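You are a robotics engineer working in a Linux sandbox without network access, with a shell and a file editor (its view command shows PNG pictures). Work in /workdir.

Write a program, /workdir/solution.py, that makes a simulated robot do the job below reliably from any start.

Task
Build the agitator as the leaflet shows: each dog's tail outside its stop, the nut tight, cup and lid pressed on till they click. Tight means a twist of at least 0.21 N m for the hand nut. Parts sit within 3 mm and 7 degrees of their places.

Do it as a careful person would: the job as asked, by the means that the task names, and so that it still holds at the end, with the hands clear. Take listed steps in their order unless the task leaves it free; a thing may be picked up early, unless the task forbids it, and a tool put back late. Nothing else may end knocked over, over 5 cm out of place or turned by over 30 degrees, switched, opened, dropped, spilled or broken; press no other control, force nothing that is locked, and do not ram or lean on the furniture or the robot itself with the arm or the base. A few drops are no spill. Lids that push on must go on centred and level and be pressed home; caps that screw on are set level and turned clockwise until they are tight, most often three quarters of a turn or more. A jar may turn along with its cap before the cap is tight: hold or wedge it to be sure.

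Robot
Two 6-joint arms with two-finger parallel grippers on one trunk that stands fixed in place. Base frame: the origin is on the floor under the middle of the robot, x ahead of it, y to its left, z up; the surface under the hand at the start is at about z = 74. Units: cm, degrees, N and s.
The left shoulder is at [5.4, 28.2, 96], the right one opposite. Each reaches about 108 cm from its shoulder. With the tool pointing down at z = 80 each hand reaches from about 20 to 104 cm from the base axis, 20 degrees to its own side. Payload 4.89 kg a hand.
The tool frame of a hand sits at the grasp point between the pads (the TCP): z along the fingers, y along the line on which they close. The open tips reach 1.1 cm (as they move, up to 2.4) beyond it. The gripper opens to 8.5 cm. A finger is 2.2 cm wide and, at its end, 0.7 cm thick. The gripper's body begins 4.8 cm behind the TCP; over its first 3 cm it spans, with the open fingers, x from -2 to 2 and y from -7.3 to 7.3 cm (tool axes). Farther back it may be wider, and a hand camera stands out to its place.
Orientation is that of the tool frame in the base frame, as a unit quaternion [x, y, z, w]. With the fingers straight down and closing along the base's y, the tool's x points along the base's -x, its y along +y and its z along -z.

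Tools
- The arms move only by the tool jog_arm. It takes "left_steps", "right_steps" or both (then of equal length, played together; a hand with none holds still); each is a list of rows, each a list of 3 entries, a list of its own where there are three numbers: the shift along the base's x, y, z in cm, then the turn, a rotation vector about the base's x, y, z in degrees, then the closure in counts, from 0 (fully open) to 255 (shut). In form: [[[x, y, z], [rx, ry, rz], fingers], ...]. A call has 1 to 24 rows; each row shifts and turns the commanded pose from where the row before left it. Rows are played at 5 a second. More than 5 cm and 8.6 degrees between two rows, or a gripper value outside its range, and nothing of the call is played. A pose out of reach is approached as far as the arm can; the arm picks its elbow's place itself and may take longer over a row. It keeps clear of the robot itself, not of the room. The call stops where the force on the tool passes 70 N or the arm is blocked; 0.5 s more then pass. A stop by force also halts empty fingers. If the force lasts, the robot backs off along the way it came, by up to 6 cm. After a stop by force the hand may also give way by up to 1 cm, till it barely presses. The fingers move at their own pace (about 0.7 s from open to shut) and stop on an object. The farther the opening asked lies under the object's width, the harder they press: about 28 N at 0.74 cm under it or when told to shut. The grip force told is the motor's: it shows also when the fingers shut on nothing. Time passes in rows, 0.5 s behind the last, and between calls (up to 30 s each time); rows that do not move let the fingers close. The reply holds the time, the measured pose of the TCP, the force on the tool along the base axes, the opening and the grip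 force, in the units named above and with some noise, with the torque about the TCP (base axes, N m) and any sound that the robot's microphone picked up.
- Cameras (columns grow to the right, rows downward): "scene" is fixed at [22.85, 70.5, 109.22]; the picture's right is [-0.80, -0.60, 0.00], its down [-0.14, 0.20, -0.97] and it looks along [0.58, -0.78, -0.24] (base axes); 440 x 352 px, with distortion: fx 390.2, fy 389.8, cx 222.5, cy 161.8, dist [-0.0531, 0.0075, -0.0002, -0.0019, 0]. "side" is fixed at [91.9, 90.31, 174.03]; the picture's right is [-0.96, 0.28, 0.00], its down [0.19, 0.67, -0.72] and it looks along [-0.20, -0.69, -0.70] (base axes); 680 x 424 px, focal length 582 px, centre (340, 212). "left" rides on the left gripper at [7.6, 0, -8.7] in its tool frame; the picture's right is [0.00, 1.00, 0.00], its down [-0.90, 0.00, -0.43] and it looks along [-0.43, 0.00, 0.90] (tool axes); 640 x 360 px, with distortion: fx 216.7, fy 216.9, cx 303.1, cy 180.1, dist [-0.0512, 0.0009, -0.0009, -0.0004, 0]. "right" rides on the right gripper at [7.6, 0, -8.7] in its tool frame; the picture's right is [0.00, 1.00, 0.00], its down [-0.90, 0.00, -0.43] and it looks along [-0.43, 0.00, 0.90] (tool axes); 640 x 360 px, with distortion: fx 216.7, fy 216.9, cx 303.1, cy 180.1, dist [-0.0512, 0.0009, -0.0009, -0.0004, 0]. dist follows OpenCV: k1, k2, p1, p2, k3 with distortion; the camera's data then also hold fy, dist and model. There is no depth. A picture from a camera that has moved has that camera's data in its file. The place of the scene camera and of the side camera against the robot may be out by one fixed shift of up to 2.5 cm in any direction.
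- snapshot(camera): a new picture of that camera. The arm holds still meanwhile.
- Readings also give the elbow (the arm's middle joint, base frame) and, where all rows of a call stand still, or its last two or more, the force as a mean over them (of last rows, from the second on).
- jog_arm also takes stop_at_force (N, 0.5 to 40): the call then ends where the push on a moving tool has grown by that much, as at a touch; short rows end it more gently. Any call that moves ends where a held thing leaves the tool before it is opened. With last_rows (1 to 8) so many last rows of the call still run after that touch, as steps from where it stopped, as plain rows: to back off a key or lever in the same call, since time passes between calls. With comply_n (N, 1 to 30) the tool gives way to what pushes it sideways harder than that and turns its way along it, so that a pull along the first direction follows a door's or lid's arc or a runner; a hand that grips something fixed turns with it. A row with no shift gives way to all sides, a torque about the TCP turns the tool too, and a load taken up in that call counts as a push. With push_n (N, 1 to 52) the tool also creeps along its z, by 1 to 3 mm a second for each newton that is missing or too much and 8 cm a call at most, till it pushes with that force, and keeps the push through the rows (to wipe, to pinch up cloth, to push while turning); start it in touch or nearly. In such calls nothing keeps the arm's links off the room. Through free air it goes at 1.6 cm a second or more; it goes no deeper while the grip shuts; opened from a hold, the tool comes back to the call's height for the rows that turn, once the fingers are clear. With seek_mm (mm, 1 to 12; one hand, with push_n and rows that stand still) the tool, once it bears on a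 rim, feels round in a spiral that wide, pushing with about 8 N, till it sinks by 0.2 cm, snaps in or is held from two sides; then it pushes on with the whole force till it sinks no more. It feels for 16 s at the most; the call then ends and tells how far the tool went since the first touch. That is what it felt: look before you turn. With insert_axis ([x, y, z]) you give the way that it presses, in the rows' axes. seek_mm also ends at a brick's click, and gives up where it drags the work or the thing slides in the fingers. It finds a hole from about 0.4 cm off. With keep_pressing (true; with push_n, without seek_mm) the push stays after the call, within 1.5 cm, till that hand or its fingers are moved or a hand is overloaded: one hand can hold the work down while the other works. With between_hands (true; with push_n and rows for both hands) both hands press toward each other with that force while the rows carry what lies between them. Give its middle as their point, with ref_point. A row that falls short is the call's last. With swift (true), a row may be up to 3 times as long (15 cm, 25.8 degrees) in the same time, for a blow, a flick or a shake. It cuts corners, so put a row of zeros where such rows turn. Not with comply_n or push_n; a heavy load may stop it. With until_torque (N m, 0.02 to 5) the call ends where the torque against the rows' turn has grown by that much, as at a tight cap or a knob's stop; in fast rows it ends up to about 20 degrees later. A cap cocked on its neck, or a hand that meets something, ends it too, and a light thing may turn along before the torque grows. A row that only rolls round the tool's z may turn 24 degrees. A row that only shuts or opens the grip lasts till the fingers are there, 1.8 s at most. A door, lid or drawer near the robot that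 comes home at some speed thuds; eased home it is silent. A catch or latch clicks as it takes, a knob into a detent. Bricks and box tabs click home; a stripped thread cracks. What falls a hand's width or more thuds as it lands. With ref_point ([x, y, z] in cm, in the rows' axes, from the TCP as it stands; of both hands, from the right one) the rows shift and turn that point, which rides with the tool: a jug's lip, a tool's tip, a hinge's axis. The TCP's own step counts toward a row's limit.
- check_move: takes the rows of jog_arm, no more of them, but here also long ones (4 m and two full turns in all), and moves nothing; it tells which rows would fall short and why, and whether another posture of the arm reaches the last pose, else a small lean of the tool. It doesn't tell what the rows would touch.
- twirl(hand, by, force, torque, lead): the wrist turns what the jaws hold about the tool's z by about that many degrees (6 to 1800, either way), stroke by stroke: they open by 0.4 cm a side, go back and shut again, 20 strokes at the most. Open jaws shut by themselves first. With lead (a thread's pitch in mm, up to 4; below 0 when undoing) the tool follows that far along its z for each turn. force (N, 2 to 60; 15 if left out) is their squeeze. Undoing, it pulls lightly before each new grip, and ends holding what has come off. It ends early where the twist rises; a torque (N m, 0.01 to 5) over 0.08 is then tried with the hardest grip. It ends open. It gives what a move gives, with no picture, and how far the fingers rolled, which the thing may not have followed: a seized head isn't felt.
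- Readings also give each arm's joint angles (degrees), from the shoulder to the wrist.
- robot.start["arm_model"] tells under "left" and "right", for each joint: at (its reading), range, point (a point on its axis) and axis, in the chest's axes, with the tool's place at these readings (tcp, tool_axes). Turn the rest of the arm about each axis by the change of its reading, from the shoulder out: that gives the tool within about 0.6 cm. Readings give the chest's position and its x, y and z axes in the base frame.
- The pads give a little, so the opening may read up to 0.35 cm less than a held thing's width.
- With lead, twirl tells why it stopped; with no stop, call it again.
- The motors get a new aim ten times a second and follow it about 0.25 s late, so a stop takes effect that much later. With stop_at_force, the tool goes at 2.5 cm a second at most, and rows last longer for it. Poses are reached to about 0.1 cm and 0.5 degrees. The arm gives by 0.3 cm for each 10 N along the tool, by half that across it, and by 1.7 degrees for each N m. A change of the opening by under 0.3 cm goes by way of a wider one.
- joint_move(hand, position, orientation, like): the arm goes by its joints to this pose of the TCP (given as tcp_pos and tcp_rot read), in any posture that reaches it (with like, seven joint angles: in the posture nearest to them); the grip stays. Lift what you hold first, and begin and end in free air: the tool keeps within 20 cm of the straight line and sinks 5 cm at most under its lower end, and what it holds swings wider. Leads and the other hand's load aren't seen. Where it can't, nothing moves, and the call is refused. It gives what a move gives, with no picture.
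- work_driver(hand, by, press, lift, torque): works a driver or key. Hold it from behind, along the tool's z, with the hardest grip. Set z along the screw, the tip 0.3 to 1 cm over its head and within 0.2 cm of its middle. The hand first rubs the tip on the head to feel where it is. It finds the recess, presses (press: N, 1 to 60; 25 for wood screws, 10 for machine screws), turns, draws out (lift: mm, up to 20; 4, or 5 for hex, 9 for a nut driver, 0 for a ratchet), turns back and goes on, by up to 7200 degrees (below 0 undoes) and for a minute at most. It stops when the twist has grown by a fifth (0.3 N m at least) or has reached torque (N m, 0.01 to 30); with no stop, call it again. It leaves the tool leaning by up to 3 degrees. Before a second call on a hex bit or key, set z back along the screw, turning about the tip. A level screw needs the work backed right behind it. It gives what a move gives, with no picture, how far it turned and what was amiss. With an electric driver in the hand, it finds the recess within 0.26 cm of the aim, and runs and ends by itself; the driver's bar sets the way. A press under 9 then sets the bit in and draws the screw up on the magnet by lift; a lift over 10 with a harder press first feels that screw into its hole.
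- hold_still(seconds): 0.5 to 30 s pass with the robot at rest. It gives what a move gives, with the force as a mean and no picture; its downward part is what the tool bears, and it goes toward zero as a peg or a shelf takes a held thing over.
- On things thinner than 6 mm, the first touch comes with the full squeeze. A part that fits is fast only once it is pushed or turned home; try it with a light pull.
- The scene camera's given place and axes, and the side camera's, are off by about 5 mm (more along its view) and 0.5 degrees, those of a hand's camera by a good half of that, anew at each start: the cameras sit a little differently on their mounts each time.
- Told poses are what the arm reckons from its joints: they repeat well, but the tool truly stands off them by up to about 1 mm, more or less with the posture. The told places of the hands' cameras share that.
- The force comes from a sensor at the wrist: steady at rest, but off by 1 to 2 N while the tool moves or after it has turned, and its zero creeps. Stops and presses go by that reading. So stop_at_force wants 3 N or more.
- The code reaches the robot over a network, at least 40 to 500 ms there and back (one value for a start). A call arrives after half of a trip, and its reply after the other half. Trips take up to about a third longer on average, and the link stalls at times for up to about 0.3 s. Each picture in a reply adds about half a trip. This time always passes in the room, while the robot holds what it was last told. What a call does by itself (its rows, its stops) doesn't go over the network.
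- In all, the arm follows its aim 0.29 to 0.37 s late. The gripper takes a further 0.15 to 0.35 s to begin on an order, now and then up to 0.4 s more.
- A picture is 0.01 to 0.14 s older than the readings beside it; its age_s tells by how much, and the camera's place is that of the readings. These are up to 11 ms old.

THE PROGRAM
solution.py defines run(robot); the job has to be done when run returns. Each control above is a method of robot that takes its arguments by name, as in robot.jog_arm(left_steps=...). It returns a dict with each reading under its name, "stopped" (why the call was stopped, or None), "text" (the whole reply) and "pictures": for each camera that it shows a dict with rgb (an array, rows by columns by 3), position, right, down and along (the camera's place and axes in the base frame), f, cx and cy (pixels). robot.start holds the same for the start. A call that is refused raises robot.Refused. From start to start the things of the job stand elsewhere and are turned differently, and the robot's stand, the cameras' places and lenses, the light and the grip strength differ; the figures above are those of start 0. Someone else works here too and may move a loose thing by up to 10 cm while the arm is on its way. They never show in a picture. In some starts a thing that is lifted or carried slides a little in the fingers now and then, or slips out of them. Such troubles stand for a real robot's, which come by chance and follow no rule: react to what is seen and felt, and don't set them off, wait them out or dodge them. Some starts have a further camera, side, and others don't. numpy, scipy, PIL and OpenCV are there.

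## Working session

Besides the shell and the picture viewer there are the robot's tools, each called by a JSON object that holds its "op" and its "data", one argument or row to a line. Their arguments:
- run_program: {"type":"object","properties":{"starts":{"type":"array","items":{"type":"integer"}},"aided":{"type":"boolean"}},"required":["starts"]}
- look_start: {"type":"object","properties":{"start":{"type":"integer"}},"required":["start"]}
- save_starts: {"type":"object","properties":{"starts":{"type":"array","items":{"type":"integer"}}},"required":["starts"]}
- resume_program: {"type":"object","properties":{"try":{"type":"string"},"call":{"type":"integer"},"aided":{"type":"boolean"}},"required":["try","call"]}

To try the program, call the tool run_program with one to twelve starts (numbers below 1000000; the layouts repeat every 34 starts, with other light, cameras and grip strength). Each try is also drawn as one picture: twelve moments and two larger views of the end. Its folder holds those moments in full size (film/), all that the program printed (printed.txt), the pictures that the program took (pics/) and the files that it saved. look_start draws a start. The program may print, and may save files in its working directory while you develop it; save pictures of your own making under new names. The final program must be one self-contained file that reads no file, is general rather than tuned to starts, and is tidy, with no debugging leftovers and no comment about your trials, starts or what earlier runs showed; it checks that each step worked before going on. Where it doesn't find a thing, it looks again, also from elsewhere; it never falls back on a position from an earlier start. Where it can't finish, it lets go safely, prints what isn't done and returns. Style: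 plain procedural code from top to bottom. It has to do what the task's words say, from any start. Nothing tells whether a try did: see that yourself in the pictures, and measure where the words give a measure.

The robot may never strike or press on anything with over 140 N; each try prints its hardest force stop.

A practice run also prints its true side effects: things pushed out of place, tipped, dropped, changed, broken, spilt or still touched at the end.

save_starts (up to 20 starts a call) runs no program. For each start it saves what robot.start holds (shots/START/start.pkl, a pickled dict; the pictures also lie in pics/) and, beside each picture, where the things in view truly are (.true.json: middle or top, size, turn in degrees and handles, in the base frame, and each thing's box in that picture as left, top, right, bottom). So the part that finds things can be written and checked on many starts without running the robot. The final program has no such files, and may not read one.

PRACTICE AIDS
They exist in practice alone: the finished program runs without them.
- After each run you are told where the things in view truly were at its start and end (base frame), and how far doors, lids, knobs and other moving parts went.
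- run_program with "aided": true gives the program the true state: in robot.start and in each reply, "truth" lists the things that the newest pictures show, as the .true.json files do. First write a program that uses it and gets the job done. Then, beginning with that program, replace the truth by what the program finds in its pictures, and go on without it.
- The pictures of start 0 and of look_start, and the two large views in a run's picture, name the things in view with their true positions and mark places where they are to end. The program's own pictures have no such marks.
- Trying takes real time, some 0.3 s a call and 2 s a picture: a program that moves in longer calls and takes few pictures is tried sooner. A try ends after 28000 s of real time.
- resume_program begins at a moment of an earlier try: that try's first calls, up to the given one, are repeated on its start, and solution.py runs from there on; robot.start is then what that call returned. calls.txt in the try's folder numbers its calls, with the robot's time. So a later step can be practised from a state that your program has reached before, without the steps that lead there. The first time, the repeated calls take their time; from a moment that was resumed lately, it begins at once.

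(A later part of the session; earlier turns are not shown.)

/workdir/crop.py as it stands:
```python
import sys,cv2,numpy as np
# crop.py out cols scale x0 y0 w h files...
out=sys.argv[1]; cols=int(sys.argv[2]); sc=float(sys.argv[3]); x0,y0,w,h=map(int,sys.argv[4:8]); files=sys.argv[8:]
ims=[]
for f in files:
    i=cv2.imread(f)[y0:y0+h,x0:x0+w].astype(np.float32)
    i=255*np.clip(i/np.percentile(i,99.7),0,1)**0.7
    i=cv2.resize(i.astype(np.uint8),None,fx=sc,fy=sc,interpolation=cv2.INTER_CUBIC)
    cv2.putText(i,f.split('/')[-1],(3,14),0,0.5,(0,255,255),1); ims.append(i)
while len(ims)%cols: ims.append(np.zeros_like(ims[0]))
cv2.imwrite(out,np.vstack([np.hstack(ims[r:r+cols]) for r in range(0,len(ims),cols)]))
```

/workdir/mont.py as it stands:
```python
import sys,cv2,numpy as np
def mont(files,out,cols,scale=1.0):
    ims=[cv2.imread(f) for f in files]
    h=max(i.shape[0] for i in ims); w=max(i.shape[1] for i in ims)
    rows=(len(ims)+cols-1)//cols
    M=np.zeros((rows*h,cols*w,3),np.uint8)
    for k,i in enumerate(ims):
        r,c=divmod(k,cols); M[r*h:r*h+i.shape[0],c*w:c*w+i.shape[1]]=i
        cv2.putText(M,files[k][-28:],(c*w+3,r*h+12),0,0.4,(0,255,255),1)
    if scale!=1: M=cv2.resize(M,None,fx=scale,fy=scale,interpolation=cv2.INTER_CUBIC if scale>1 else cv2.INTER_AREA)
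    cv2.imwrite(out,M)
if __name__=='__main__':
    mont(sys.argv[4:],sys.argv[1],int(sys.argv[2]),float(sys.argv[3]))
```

```bash
cd /workdir; cut -c1-170 runs/006_start0/printed.txt | grep -v '^left_\|^right_\|^chest' | head -62; R=runs/006_start0; python3 crop.py m.png 4 2 183 40 240 280 $R/{post_h0,post_h1,post_h2,post_t,u_lid,u_lid2,u_cup,u_cup2,u_cam,u_cam2,u_disc,u_disc2}.png
```

```text
move  t 1.9 [65.95, -19.98, 107.97] [-0.166, 0.952, 0.044, 0.254] F [-1.1, 0.3, 0.4] T [-0.07, -0.09, -0.05] w 8.52 0.0 stop None [] []
grip 40 t 4.1 [65.95, -19.98, 107.97] [-0.167, 0.952, 0.046, 0.254] F [-1.0, 0.1, 0.2] T [-0.02, -0.08, -0.04] w 7.2 0.0 stop None [] []
grip 80 t 6.3 [65.95, -19.98, 107.97] [-0.167, 0.952, 0.046, 0.254] F [-1.0, 0.1, 0.2] T [-0.03, -0.08, -0.04] w 5.8 0.1 stop None [] []
grip 120 t 8.6 [65.95, -19.98, 107.97] [-0.167, 0.952, 0.046, 0.254] F [-1.1, 0.3, 0.1] T [-0.05, -0.1, -0.05] w 4.52 0.0 stop None [] []
grip 160 t 10.6 [65.95, -19.98, 107.97] [-0.167, 0.952, 0.046, 0.254] F [-1.0, 0.3, 0.4] T [-0.05, -0.08, -0.05] w 3.2 0.0 stop None [] []
grip 200 t 12.8 [65.95, -19.98, 107.97] [-0.167, 0.952, 0.046, 0.254] F [-1.0, 0.4, 0.4] T [-0.07, -0.08, -0.07] w 1.8 0.1 stop None [] []
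grip 220 t 15.0 [65.95, -19.98, 107.97] [-0.167, 0.952, 0.046, 0.254] F [-1.1, 0.3, 0.2] T [-0.05, -0.09, -0.06] w 1.12 0.1 stop None [] []
grip 240 t 17.1 [65.95, -19.98, 107.97] [-0.167, 0.952, 0.046, 0.254] F [-1.0, 0.2, 0.0] T [-0.02, -0.1, -0.04] w 0.44 0.0 stop None [] []
grip 255 t 19.1 [65.95, -19.98, 107.97] [-0.167, 0.952, 0.046, 0.254] F [-1.0, 0.1, 0.0] T [-0.02, -0.1, -0.03] w 0.0 22.0 stop None [] []
grip 0 t 21.7 [65.95, -19.98, 107.97] [-0.167, 0.952, 0.046, 0.254] F [-1.0, 0.3, 0.2] T [-0.05, -0.08, -0.07] w 8.52 0.1 stop None [] []
move post_h0 t 23.7 [74.97, -3.67, 97.06] [0.001, 0.847, -0.002, 0.531] F [0.0, 0.2, -0.4] T [0.01, 0.01, -0.02] w 8.52 0.2 stop None [] []
move post_h1 t 25.1 [74.38, -3.55, 90.16] [-0.004, 0.873, 0.0, 0.488] F [-0.3, 0.1, 0.1] T [0.01, 0.07, 0.0] w 8.52 0.1 stop None [] []
move  t 27.0 [74.37, -3.57, 103.93] [-0.004, 0.873, 0.0, 0.487] F [-0.4, 0.3, -0.1] T [0.0, 0.04, -0.06] w 8.52 0.0 stop None [] []
move  t 29.0 [77.18, -9.12, 104.05] [-0.32, 0.783, 0.203, 0.492] F [-2.2, 1.0, 0.2] T [-0.1, -0.05, -0.32] w 8.52 0.1 stop None [] []
move post_h2 t 30.2 [77.25, -9.21, 97.13] [-0.324, 0.78, 0.207, 0.494] F [-2.3, 0.8, 0.5] T [-0.11, -0.05, -0.32] w 8.52 0.1 stop None [] []
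move  t 31.7 [77.3, -9.21, 103.94] [-0.324, 0.78, 0.207, 0.493] F [-2.5, 0.9, 0.4] T [-0.1, -0.06, -0.38] w 8.52 0.0 stop None [] []
move  t 34.1 [83.46, -3.27, 104.07] [-0.216, 0.975, 0.01, 0.045] F [-1.5, -0.2, 0.1] T [0.0, -0.21, -0.01] w 8.52 0.0 stop None [] []
move post_t t 35.3 [83.37, -3.35, 99.91] [-0.216, 0.975, 0.008, 0.04] F [-1.4, -0.4, 0.5] T [0.05, -0.19, 0.0] w 8.52 0.0 stop None [] []
move  t 37.6 [72.82, -3.59, 103.99] [-0.003, 0.924, 0.003, 0.384] F [0.0, 0.5, -0.6] T [-0.03, -0.01, -0.06] w 0.0 20.7 stop None [] []
move  t 39.2 [76.82, -3.51, 89.95] [0.001, 0.924, 0.0, 0.383] F [0.2, 0.2, -0.2] T [0.0, 0.05, 0.0] w 0.0 21.1 stop None [] []
move  t 43.4 [81.75, -3.72, 90.03] [0.001, 0.924, 0.0, 0.383] F [-2.3, 0.3, 0.4] T [-0.02, -0.02, -0.01] w 0.0 20.9 stop None [] []
time_s: 43.4
right joints allow a turn about the tool's z of: [160.0, -190.0]
 t 44.5 [81.75, -3.72, 90.03] [0.001, 0.924, 0.0, 0.383] F [-2.4, 0.5, -0.4] T [-0.02, -0.02, -0.01] w 0.0 20.3 stop None [] []
move  t 46.1 [82.05, -3.71, 90.0] [0.001, 0.924, 0.0, 0.383] F [-2.6, 0.7, 0.6] T [0.0, -0.08, 0.01] w 0.0 21.1 stop None [] []
move  t 47.3 [76.1, -3.76, 89.96] [0.0, 0.924, -0.001, 0.383] F [0.5, -0.4, -0.4] T [0.05, 0.02, 0.02] w 0.0 21.1 stop None [] []
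[{'name': 'agitator base', 'centre': [86.2, -3.6, 86.8], 'size': [22.4, 22.4, 23.8], 'yaw': -93.0, 'tilt': 0, 'foot_top_z': [74.9, 98.7]}, {'name': 'thrust ring', 'centre
move  t 50.0 [61.97, -24.98, 104.04] [-0.003, 1.0, 0.001, 0.001] F [-0.2, -0.2, 0.2] T [0.01, -0.07, -0.01] w 8.48 0.1 stop None [] []
move  t 52.2 [66.01, -15.0, 82.02] [0.0, 1.0, -0.002, -0.002] F [0.2, -0.8, 0.2] T [0.11, -0.04, 0.0] w 0.0 22.7 stop None [] []
move  t 56.5 [66.04, -15.01, 77.31] [0.0, 1.0, -0.001, -0.001] F [0.0, 0.6, 1.1] T [-0.08, 0.01, -0.01] w 0.0 17.9 stop stopped in row 19 (right hand): the force on the t
 t 57.7 [66.04, -15.01, 77.31] [0.0, 1.0, -0.001, -0.001] F [0.1, 0.6, 0.5] T [-0.07, 0.01, 0.01] w 0.0 22.7 stop None [] []
move  t 59.4 [66.03, -15.01, 80.28] [0.0, 1.0, -0.001, -0.001] F [0.4, 0.7, -0.6] T [-0.09, 0.07, -0.02] w 3.2 0.2 stop None [] []
grip 160 t 61.2 [66.03, -15.01, 80.28] [0.0, 1.0, -0.001, -0.001] F [0.3, 0.7, -0.3] T [-0.09, 0.04, -0.02] w 3.2 0.1 stop None [] []
move  t 64.4 [66.08, -14.98, 77.24] [0.0, 1.0, -0.001, -0.001] F [-0.2, -0.4, 1.5] T [0.05, -0.04, 0.02] w 3.2 0.1 stop stopped in row 13 (right hand): the force on the t
 t 65.6 [66.08, -14.98, 77.24] [0.0, 1.0, -0.001, -0.001] F [0.0, -0.3, 0.9] T [0.02, -0.02, 0.02] w 3.2 0.0 stop None [] []
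move  t 67.3 [66.06, -14.98, 80.23] [0.0, 1.0, -0.001, -0.001] F [-0.4, -0.1, -0.3] T [0.0, -0.05, -0.01] w 5.88 0.1 stop None [] []
grip 80 t 69.1 [66.06, -14.98, 80.23] [0.0, 1.0, -0.001, -0.001] F [-0.3, 0.1, -0.3] T [-0.01, -0.05, 0.0] w 5.88 0.1 stop None [] []
move  t 72.5 [66.03, -15.01, 76.83] [0.0, 1.0, 0.0, -0.001] F [0.3, -0.4, 1.5] T [0.05, 0.02, 0.03] w 5.88 0.3 stop stopped in row 14 (right hand): the force on the tool 
 t 73.7 [66.03, -15.0, 76.83] [0.0, 1.0, -0.001, -0.001] F [0.2, -0.3, 1.1] T [0.02, 0.01, 0.02] w 5.88 0.0 stop None [] []
move  t 75.4 [66.06, -15.0, 79.83] [0.0, 1.0, -0.001, -0.001] F [0.1, 0.0, 0.0] T [0.0, 0.01, 0.0] w 8.48 0.0 stop None [] []
grip 0 t 77.2 [66.06, -15.0, 79.83] [0.0, 1.0, -0.001, -0.001] F [0.2, -0.1, 0.2] T [0.01, 0.02, 0.0] w 8.48 0.0 stop None [] []
move  t 81.0 [66.11, -14.98, 76.01] [0.0, 1.0, 0.0, -0.001] F [-0.4, -0.7, 2.2] T [0.05, -0.02, 0.03] w 8.48 0.5 stop stopped in row 16 (right hand): the force on the too
 t 82.2 [66.11, -14.98, 76.01] [0.0, 1.0, 0.0, -0.001] F [0.0, -0.4, 1.4] T [-0.01, 0.0, 0.01] w 8.48 0.1 stop None [] []
move  t 83.8 [66.06, -14.99, 90.95] [0.0, 1.0, -0.001, 0.0] F [0.0, 0.0, 0.0] T [0.01, 0.02, 0.0] w 8.48 0.1 stop None [] []
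move x t 87.4 [57.98, 5.28, 104.74] [0.561, 0.56, -0.431, 0.432] F [-2.0, -3.7, -1.2] T [0.07, -0.07, 0.42] w 8.52 0.1 stop None [] []
move  t 90.0 [84.8, -36.86, 92.01] [0.0, 1.0, 0.0, -0.002] F [0.0, 0.2, 0.4] T [-0.05, -0.01, 0.01] w 5.2 0.1 stop None [] []
move  t 91.5 [84.92, -36.82, 80.72] [0.0, 1.0, -0.001, -0.002] F [0.3, 0.1, 0.2] T [-0.02, 0.02, 0.03] w 5.2 0.0 stop None [] []
move  t 92.9 [84.87, -36.72, 78.7] [0.0, 1.0, -0.001, -0.001] F [0.2, 0.0, 0.5] T [0.01, 0.02, 0.03] w 5.2 0.0 stop None [] []
grip 255 t 95.1 [84.87, -36.72, 78.7] [0.0, 1.0, -0.001, -0.001] F [0.1, 0.2, 0.7] T [-0.02, 0.02, 0.02] w 2.6 27.6 stop None [] []
move  t 96.9 [84.92, -36.76, 92.63] [0.0, 1.0, -0.001, -0.001] F [0.0, 0.3, -0.1] T [-0.04, 0.02, -0.01] w 2.6 28.2 stop None [] []
move  t 99.0 [69.97, -30.0, 106.11] [0.0, 1.0, -0.001, -0.001] F [0.1, 0.1, 0.0] T [0.02, 0.03, 0.01] w 2.6 27.4 stop None [] []
move  t 101.2 [58.05, -8.0, 105.98] [0.0, 1.0, -0.001, -0.001] F [0.3, 0.0, -0.1] T [0.01, 0.07, 0.01] w 2.6 27.9 stop None [] []
move  t 104.6 [58.02, -7.98, 105.94] [-0.673, 0.676, -0.213, -0.212] F [-4.3, -1.0, -0.3] T [0.09, -0.51, 0.37] w 2.6 27.5 stop None [] []
move  t 108.0 [69.99, -30.07, 106.11] [-0.002, 1.0, 0.0, 0.002] F [-0.3, 0.0, -0.4] T [0.0, -0.04, 0.01] w 2.6 27.8 stop None [] []
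move  t 110.0 [84.91, -36.84, 94.95] [0.002, 1.0, -0.001, 0.0] F [-0.5, -0.4, 0.1] T [0.04, -0.05, 0.03] w 2.6 27.6 stop None [] []
move  t 111.6 [84.91, -36.73, 80.72] [0.002, 1.0, 0.0, -0.001] F [0.3, -0.3, 0.1] T [0.05, 0.04, 0.03] w 2.6 28.1 stop None [] []
move  t 112.8 [84.89, -36.88, 78.7] [0.002, 1.0, 0.0, -0.001] F [0.2, -0.1, 0.4] T [0.0, 0.04, 0.03] w 2.6 27.9 stop None [] []
grip 100 t 115.2 [84.89, -36.87, 78.7] [0.002, 1.0, 0.0, -0.001] F [-0.5, -0.3, 0.7] T [0.04, -0.07, 0.02] w 5.16 0.1 stop None [] []
move  t 116.8 [84.92, -36.85, 94.72] [0.002, 1.0, 0.0, 0.0] F [-0.5, 0.0, -0.1] T [0.0, -0.06, -0.01] w 5.16 0.0 stop None [] []
move  t 118.8 [86.28, -29.14, 94.75] [0.002, 1.0, 0.0, -0.001] F [-0.1, -0.1, 0.2] T [0.03, -0.03, 0.01] w 2.88 0.1 stop None [] []
move  t 120.2 [86.33, -29.14, 85.55] [0.002, 1.0, 0.0, -0.001] F [0.3, -0.2, 0.4] T [0.02, 0.06, 0.02] w 2.88 0.0 stop None [] []
move  t 121.6 [86.3, -29.15, 83.48] [0.002, 1.0, 0.0, -0.001] F [0.2, -0.3, 0.4] T [0.03, 0.03, 0.03] w 2.88 0.0 stop None [] []
```

View /workdir/m.png

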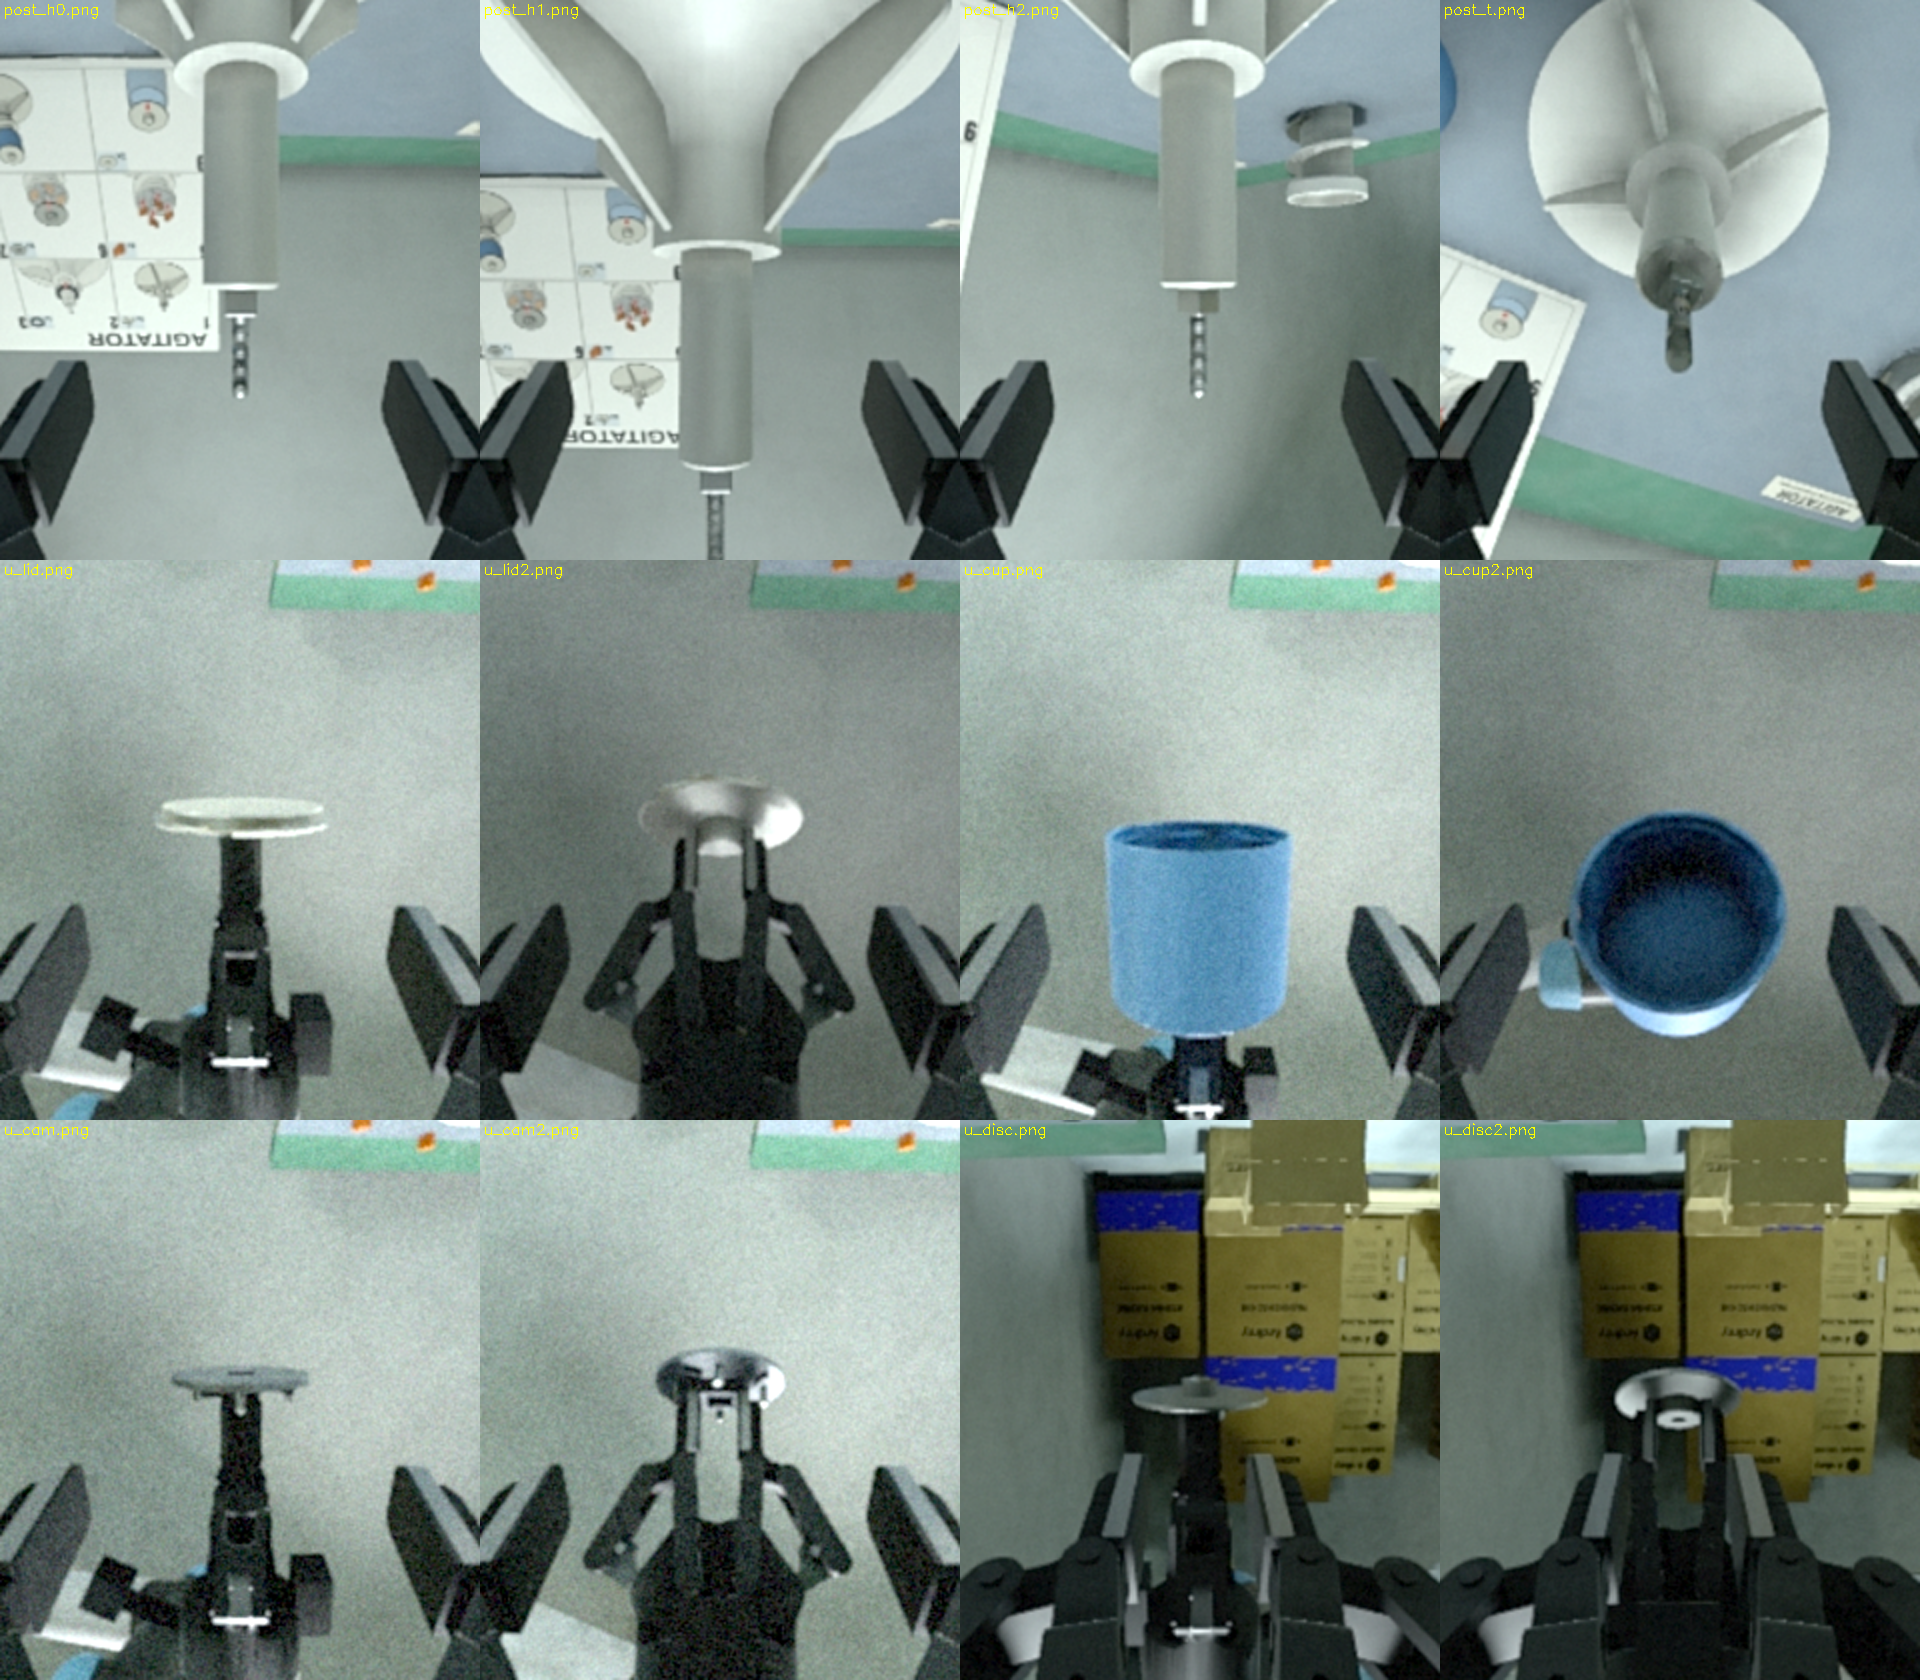

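```bash
cd /workdir
cat > dev/met.py <<'E'
import numpy as np, cv2, pickle
from scipy.spatial.transform import Rotation as Rot
from scipy.optimize import least_squares
def load(f,h):
    d=pickle.load(open(f+'.pkl','rb')); p=d['pic']
    img=cv2.GaussianBlur(p['rgb'].astype(np.float32),(0,0),0.6)
    return dict(rgb=p['rgb'],img=img,p0=np.array(p['position']),R0=np.stack([p['right'],p['down'],p['along']],1),f=p['f'],fy=p['fy'],cx=p['cx'],cy=p['cy'],dist=p['dist'],h=h,read=d['read'],name=f)
def campose(v,he):
    return v['p0']+v['R0']@he[:3], v['R0']@Rot.from_rotvec(np.radians(he[3:6])).as_matrix()
def project(v,P,he):
    p,R=campose(v,he); q=(P-p)@R; x=q[:,0]/q[:,2]; y=q[:,1]/q[:,2]; k1,k2,p1,p2,k3=v['dist']; r=x*x+y*y; s=1+k1*r+k2*r*r
    return np.stack([v['f']*(x*s+2*p1*x*y+p2*(r+2*x*x))+v['cx'],v['fy']*(y*s+p1*(r+2*y*y)+2*p2*x*y)+v['cy']],1)
def circ(c,r,z,n=48,a0=0,a1=360):
    a=np.radians(np.linspace(a0,a1,n,endpoint=False)+ (a1-a0)/n/2)
    P=np.stack([c[0]+r*np.cos(a),c[1]+r*np.sin(a),np.full(n,z)],1); T=np.stack([-np.sin(a),np.cos(a),0*a],1); return P,T
def az(c,cam): return np.degrees(np.arctan2(cam[1]-c[1],cam[0]-c[0]))
def near(c,r,z,cam,n=24,half=70): return circ(c,r,z,n,az(c,cam)-half,az(c,cam)+half)
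def far(c,r,z,cam,n=24,half=70): return circ(c,r,z,n,az(c,cam)+180-half,az(c,cam)+180+half)
def line(a,b,n=6):
    a=np.array(a,float); b=np.array(b,float); t=(np.arange(n)+.5)/n*.8+.1
    return a+t[:,None]*(b-a),np.tile((b-a)/np.linalg.norm(b-a),(n,1))
def sil(c,r,z0,z1,cam,n=8):
    d=np.hypot(cam[0]-c[0],cam[1]-c[1]); b=np.arccos(min(r/d,1)); a=np.radians(az(c,cam)); o=[]
    for s in(1,-1):
        q=np.array(c[:2])+r*np.array([np.cos(a+s*b),np.sin(a+s*b)]); o.append(line([*q,z0],[*q,z1],n))
    return cat(o)
def cat(l): return np.vstack([a for a,b in l]),np.vstack([b for a,b in l])
def search(v,P,T,he,w):
    u=project(v,P,he); t=project(v,P+0.02*T,he)-u; t/=np.linalg.norm(t,axis=1)[:,None]; n=np.stack([-t[:,1],t[:,0]],1)
    s=np.arange(-w-1,w+1.01,0.25); pr=0
    for k in(-1,0,1):
        q=(u+k*0.8*t)[:,None]+s[None,:,None]*n[:,None]; q=q.astype(np.float32)
        pr=pr+cv2.remap(v['img'],q[...,0],q[...,1],cv2.INTER_CUBIC)/3
    g=np.linalg.norm(pr[:,4:]-pr[:,:-4],axis=2); s=s[2:-2]
    pk=(g[:,1:-1]>=g[:,2:])&(g[:,1:-1]>=g[:,:-2]); sc=g[:,1:-1]*pk*np.exp(-.5*(s[1:-1]/w)**2); i=sc.argmax(1)+1; r=np.arange(len(u))
    a,b,c=g[r,i-1],g[r,i],g[r,i+1]; off=s[i]+0.25*np.clip(.5*(a-c)/np.minimum(a-2*b+c,-1e-6),-1,1)
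    return u+off[:,None]*n,n,np.clip((b-2)/8,0,1)*(sc.max(1)>0)
def fit(items,prm,free,ws=(5,3,2,1.5,1.5),prior={}):
    def mk(x):
        d=dict(prm); d.update(zip(free,x)); return d
    def HE(d,v): return np.array([d.get(v['h']+str(i),0) for i in range(6)])
    x=np.array([prm.get(k,0) for k in free],float); x00=x.copy()
    for w in ws:
        d=mk(x); obs=[]
        for v,m in items:
            he=HE(d,v); P,T=m(d,campose(v,he)[0]); obs.append(search(v,P,T,he,w))
        def res(x):
            d=mk(x); o=[]
            for (v,m),(q,n,wt) in zip(items,obs):
                he=HE(d,v); P,T=m(d,campose(v,he)[0]); o.append(((project(v,P,he)-q)*n).sum(1)*wt)
            o.append((x-x00)*0.3)
            return np.concatenate(o)
        r=least_squares(res,x,loss='cauchy',f_scale=w*0.25); x=r.x
    d=mk(x); print('mad',np.median(abs(r.fun)).round(3),{k:round(float(d[k]),3) for k in free})
    return d
def draw(items,d,out,sc=4,cols=3,half=80):
    ims=[]
    for v,m in items:
        he=np.array([d.get(v['h']+str(i),0) for i in range(6)]); u=project(v,m(d,campose(v,he)[0])[0],he)
        c=(u.max(0)+u.min(0))/2; x0=int(np.clip(c[0]-half,0,640-2*half)); y0=int(np.clip(c[1]-half,0,360-2*half))
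        i=v['rgb'][y0:y0+2*half,x0:x0+2*half,::-1].astype(np.float32); i=(255*np.clip(i/np.percentile(i,99.5),0,1)**.7).astype(np.uint8)
        i=cv2.resize(i,None,fx=sc,fy=sc,interpolation=cv2.INTER_CUBIC)
        for a in (u-[x0,y0]+.5)*sc-.5: cv2.circle(i,(int(round(a[0])),int(round(a[1]))),1,(0,0,255),-1)
        ims.append(i)
    while len(ims)%cols: ims.append(ims[0]*0)
    cv2.imwrite(out,np.vstack([np.hstack(ims[r:r+cols]) for r in range(0,len(ims),cols)]))
E
cat > dev/m1.py <<'E'
import sys; sys.path.insert(0,'dev')
from met import *
A='runs/005_start0/'; B='runs/006_start0/'
def rot(a): a=np.radians(a); return np.array([[np.cos(a),-np.sin(a)],[np.sin(a),np.cos(a)]])
def plate(d,cam):
    c=(d['cx'],d['cy']); return cat([far(c,d['cr'],d['z0']+d['ct'],cam,40,100),near(c,d['cr'],d['z0']+d['ct'],cam,20,60)])
def camm(d,cam):
    c=np.array([d['cx'],d['cy']]); o=[plate(d,cam)]
    for k in range(4):
        R=rot(d['ca']+90*k)
        for hw in(d['ho'],d['hi']): o.append(line([*(c+R@[hw,-hw]),d['z0']+d['hz']],[*(c+R@[hw,hw]),d['z0']+d['hz']],8))
        q=c+R@[d['pr'],d['pt']]; o.append(circ(q,d['pd'],d['z0']+d['pz'],10))
    return cat(o)
def post(d,cam):
    c=np.array([d['bx'],d['by']]); o=[sil(c,d['br'],86,93,cam,12),sil(c,d['sr'],95.4,98.3,cam,8),circ(c,d['br'],d['pz1'],20) if cam[2]>98 else far(c,d['br'],d['pz1'],cam,10), near(c,d['shr'],d['shz'],cam,20,90),near(c,d['br'],d['shz'],cam,10,60)]
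    return cat(o)
def foot(d,cam):
    c=np.array([d['bx'],d['by']]); return cat([circ(c,d['fr'],d['z0']+d['fz'],60),near(c,d['shr'],d['shz'],cam,20,90),sil(c,d['br'],86,93,cam,12),sil(c,d['sr'],96.4,98.3,cam,8),far(c,d['sr'],d['sz'],cam,6,60)])
def lid(d,cam):
    c=(d['lx'],d['ly']); return cat([far(c,d['lr'],d['z0']+d['lz'],cam,40,100),near(c,d['lr'],d['z0']+d['lz'],cam,20,60),circ(c,d['kr'],d['z0']+d['kz'],24)])
def cup(d,cam):
    c=(d['ux'],d['uy']); return cat([circ(c,d['ur'],d['z0']+d['uz'],50),circ(c,d['ui'],d['z0']+d['uz'],50),far(c,d['ui'],d['z0']+d['uf'],cam,20,60),near(c,d['ur'],d['z0'],cam,20,50)])
prm=dict(z0=74.9,cx=71.8,cy=-27.4,cr=3.8,ct=.35,ca=166,ho=1.03,hi=.7,hz=1.6,pr=2.65,pt=0,pd=.25,pz=1.5,bx=82.8,by=-3.6,br=1.6,sr=.4,pz1=93.85,shr=2.9,shz=84.5,fr=11.2,fz=.3,sz=98.7,
 lx=84.9,ly=-36.8,lr=4.75,lz=.9,kr=1.3,kz=2.4,ux=86.3,uy=-24.6,ur=4.75,ui=4.4,uz=8.5,uf=5.8)
V={n:load(A+n,'r') for n in'cam_top cam_a cam_b cam_c dog_top dog_b lid cup'.split()}; V.update({n:load(B+n,'r') for n in 'post_h0 post_h1 post_h2 post_t'.split()})
he=['r%d'%i for i in range(6)]
it=[(V[n],plate) for n in('cam_top','cam_a','cam_b','cam_c')]+[(V[n],post) for n in('post_h0','post_h1','post_h2')]+[(V['post_t'],foot),(V['lid'],lid),(V['cup'],cup)]
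d=fit(it,prm,he+'cx cy bx by lx ly ux uy'.split(),ws=(8,5,3))
it=[(V[n],camm) for n in('cam_top','cam_a','cam_b','cam_c')]+it[4:]
d=fit(it,d,he+'cx cy ca bx by lx ly ux uy'.split(),ws=(3,2))
d=fit(it,d,he+[k for k in prm if k not in('hz','uz','kz')],ws=(3,2,1.5,1.5))
pickle.dump(d,open('dev/dr.pkl','wb'))
draw(it,d,'m.png',3,4,80)
E
python3 dev/m1.py
```

```text
mad 0.384 {'r0': 0.022, 'r1': -0.158, 'r2': -0.356, 'r3': 0.25, 'r4': 0.412, 'r5': 0.078, 'cx': 71.874, 'cy': -27.349, 'bx': 82.757, 'by': -3.61, 'lx': 84.894, 'ly': -36.754, 'ux': 86.395, 'uy': -24.636}
mad 0.413 {'r0': -0.154, 'r1': -0.098, 'r2': -0.355, 'r3': 0.374, 'r4': 0.421, 'r5': 0.018, 'cx': 71.864, 'cy': -27.547, 'ca': 165.78, 'bx': 82.84, 'by': -3.762, 'lx': 84.928, 'ly': -36.926, 'ux': 86.415, 'uy': -24.803}
mad 0.152 {'r0': -0.02, 'r1': -0.283, 'r2': -0.499, 'r3': 0.091, 'r4': 0.367, 'r5': 0.012, 'z0': 74.713, 'cx': 71.759, 'cy': -27.427, 'cr': 3.829, 'ct': 0.609, 'ca': 165.746, 'ho': 1.059, 'hi': 0.752, 'pr': 2.628, 'pt': 0.008, 'pd': 0.189, 'pz': 1.705, 'bx': 82.811, 'by': -3.646, 'br': 1.692, 'sr': 0.378, 'pz1': 93.731, 'shr': 3.031, 'shz': 84.412, 'fr': 11.262, 'fz': 0.492, 'sz': 98.626, 'lx': 84.932, 'ly': -36.813, 'lr': 4.827, 'lz': 0.957, 'kr': 1.319, 'ux': 86.426, 'uy': -24.671, 'ur': 4.807, 'ui': 4.48, 'uf': 5.435}
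```

View /workdir/m.png

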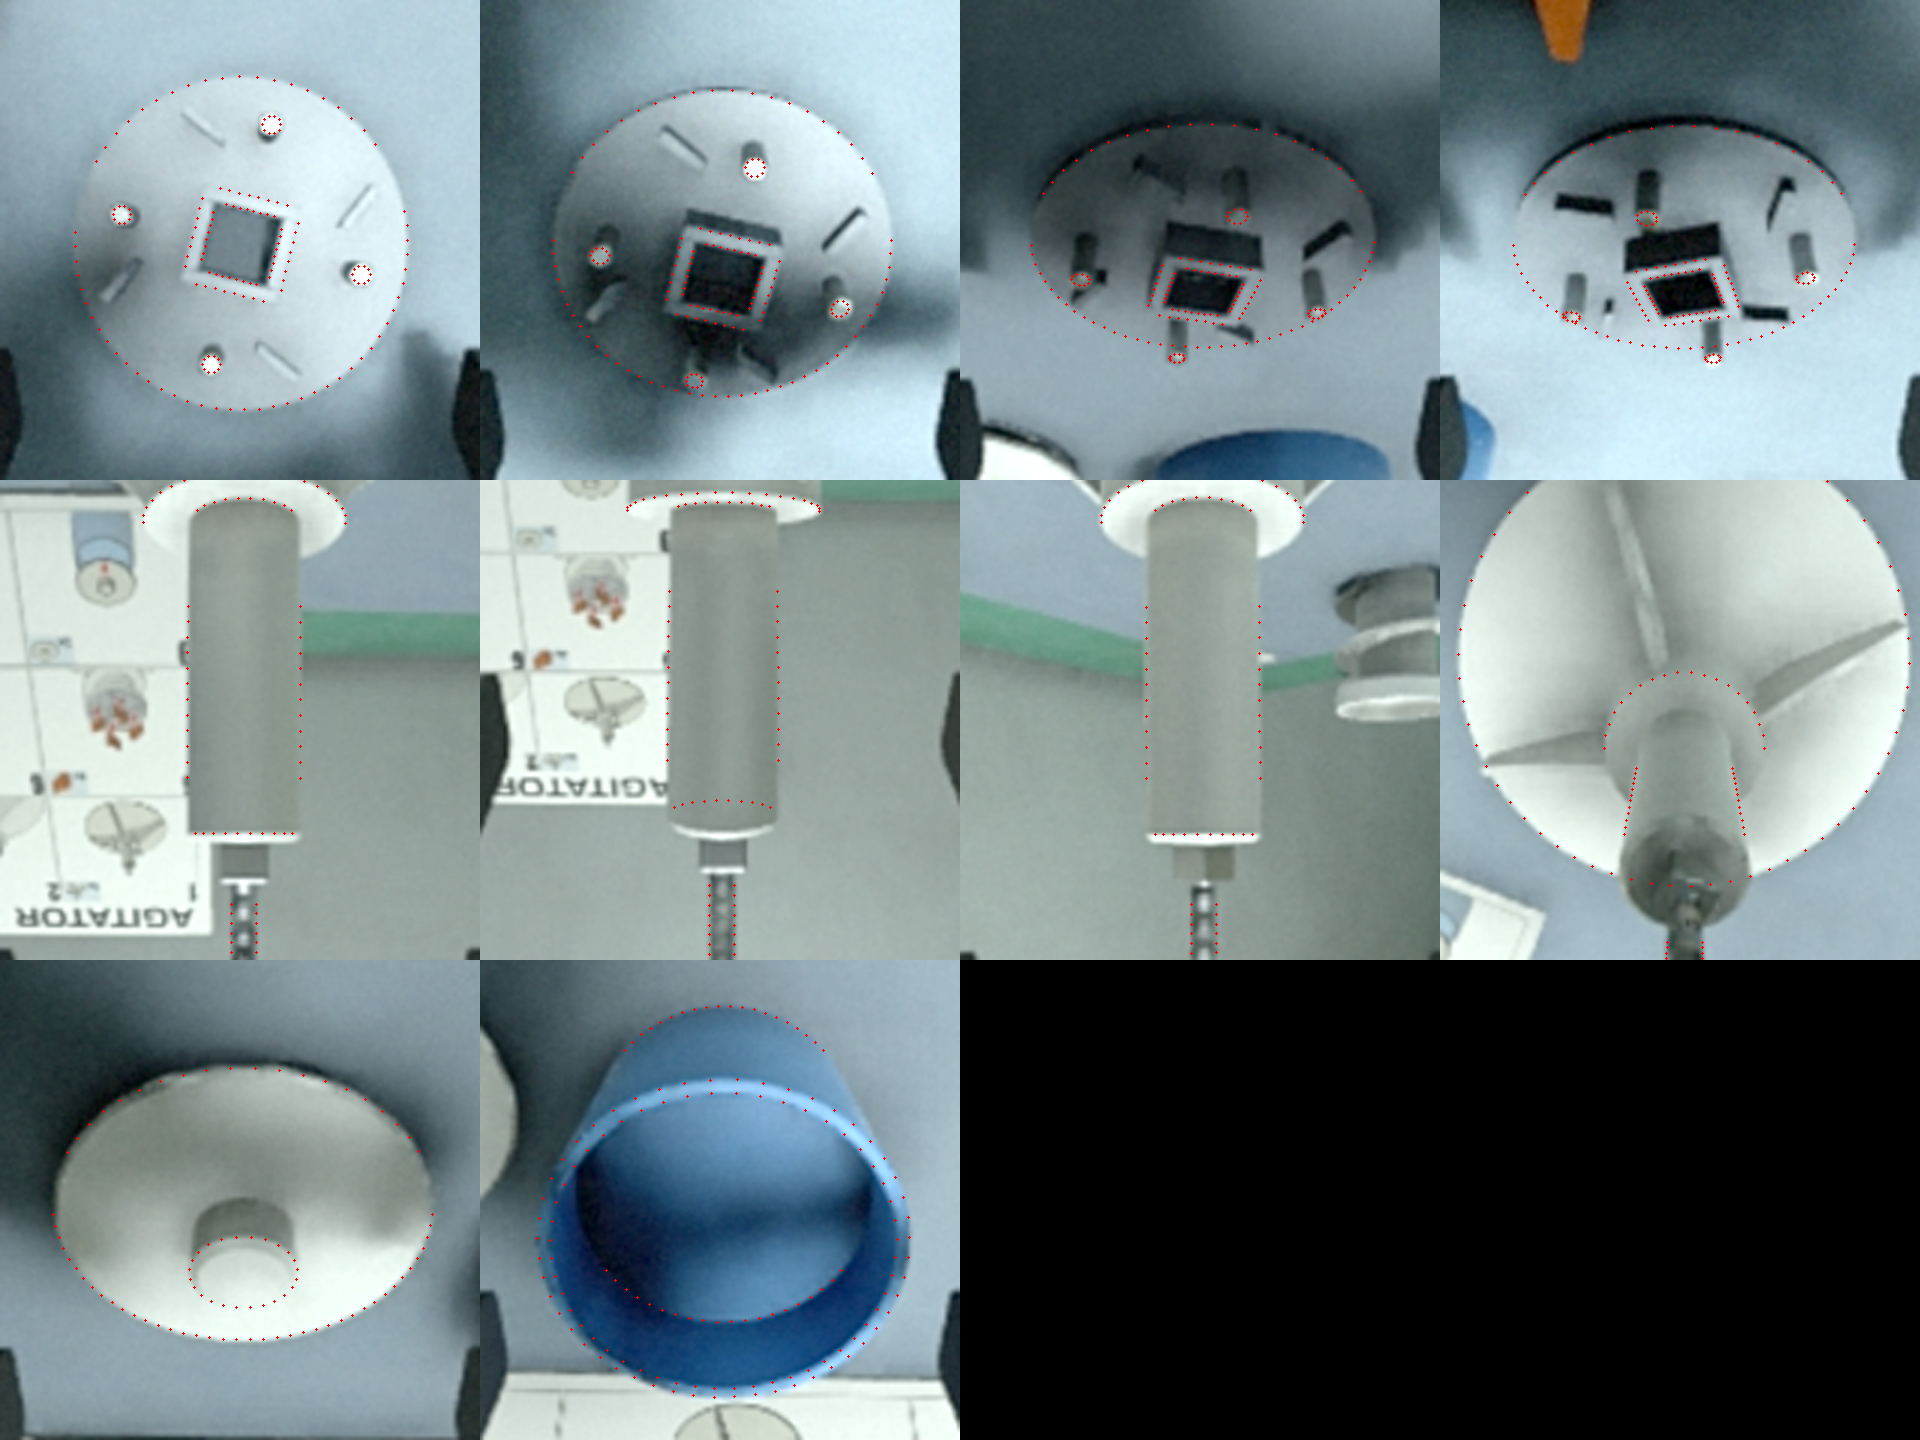

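```bash
cd /workdir; cat > dev/m2.py <<'E'
import sys; sys.path.insert(0,'dev')
from met import *
A='runs/005_start0/'; B='runs/006_start0/'
d=pickle.load(open('dev/dr.pkl','rb')); he=np.array([d['r%d'%i] for i in range(6)])
def ortho(v,c,z,ang,half,ppc):
    n=int(2*half*ppc); g=(np.arange(n)+.5)/ppc-half; X,Y=np.meshgrid(g,-g); a=np.radians(ang)
    P=np.stack([c[0]+X*np.cos(a)-Y*np.sin(a),c[1]+X*np.sin(a)+Y*np.cos(a),0*X+z],-1).reshape(-1,3)
    u=project(v,P,he).reshape(n,n,2).astype(np.float32)
    i=cv2.remap(v['rgb'][:,:,::-1].copy(),u[...,0],u[...,1],cv2.INTER_CUBIC).astype(np.float32)
    i=(255*np.clip(i/np.percentile(i,99.5),0,1)).astype(np.uint8)
    for k in np.arange(-np.floor(half),half,0.5):
        p=int((k+half)*ppc); 
        for q in np.arange(-np.floor(half),half,0.5): cv2.circle(i,(p,int((q+half)*ppc)),2 if (k==0 or q==0) else 1,(0,255,255),-1)
    return i
V={n:load(A+n,'r') for n in'cam_top cam_a cam_b cam_c dog_top dog_b'.split()}
c=(d['cx'],d['cy'])
o=[ortho(V['cam_top'],c,75.55,d['ca'],4,80),ortho(V['cam_a'],c,75.55,d['ca'],4,80),ortho(V['cam_c'],c,75.55,d['ca'],4,80)]
p=[ortho(V['dog_top'],(69.5,-34.5),76.55,-10,2,160),ortho(V['dog_top'],(65.7,-33.7),76.55,94,2,160),ortho(V['dog_b'],(69.5,-34.5),76.55,-10,2,160)]
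cv2.imwrite('m.png',np.vstack([np.hstack(o),np.hstack(p)]))
E
python3 dev/m2.py; python3 - <<'E'
import cv2,numpy as np
ims=[]
for n,(x,y) in (('l5',(326,135)),('l6',(309,118))):
    i=cv2.imread(f'runs/005_start0/{n}.png')[y-42:y+42,x-42:x+42]; i=cv2.rotate(i,cv2.ROTATE_180).astype(np.float32); i=(255*np.clip(i/np.percentile(i,99),0,1)).astype(np.uint8)
    ims.append(cv2.resize(i,None,fx=9,fy=9,interpolation=cv2.INTER_CUBIC))
cv2.imwrite('m2.png',np.hstack(ims))
E
```

```text
(no output)
```

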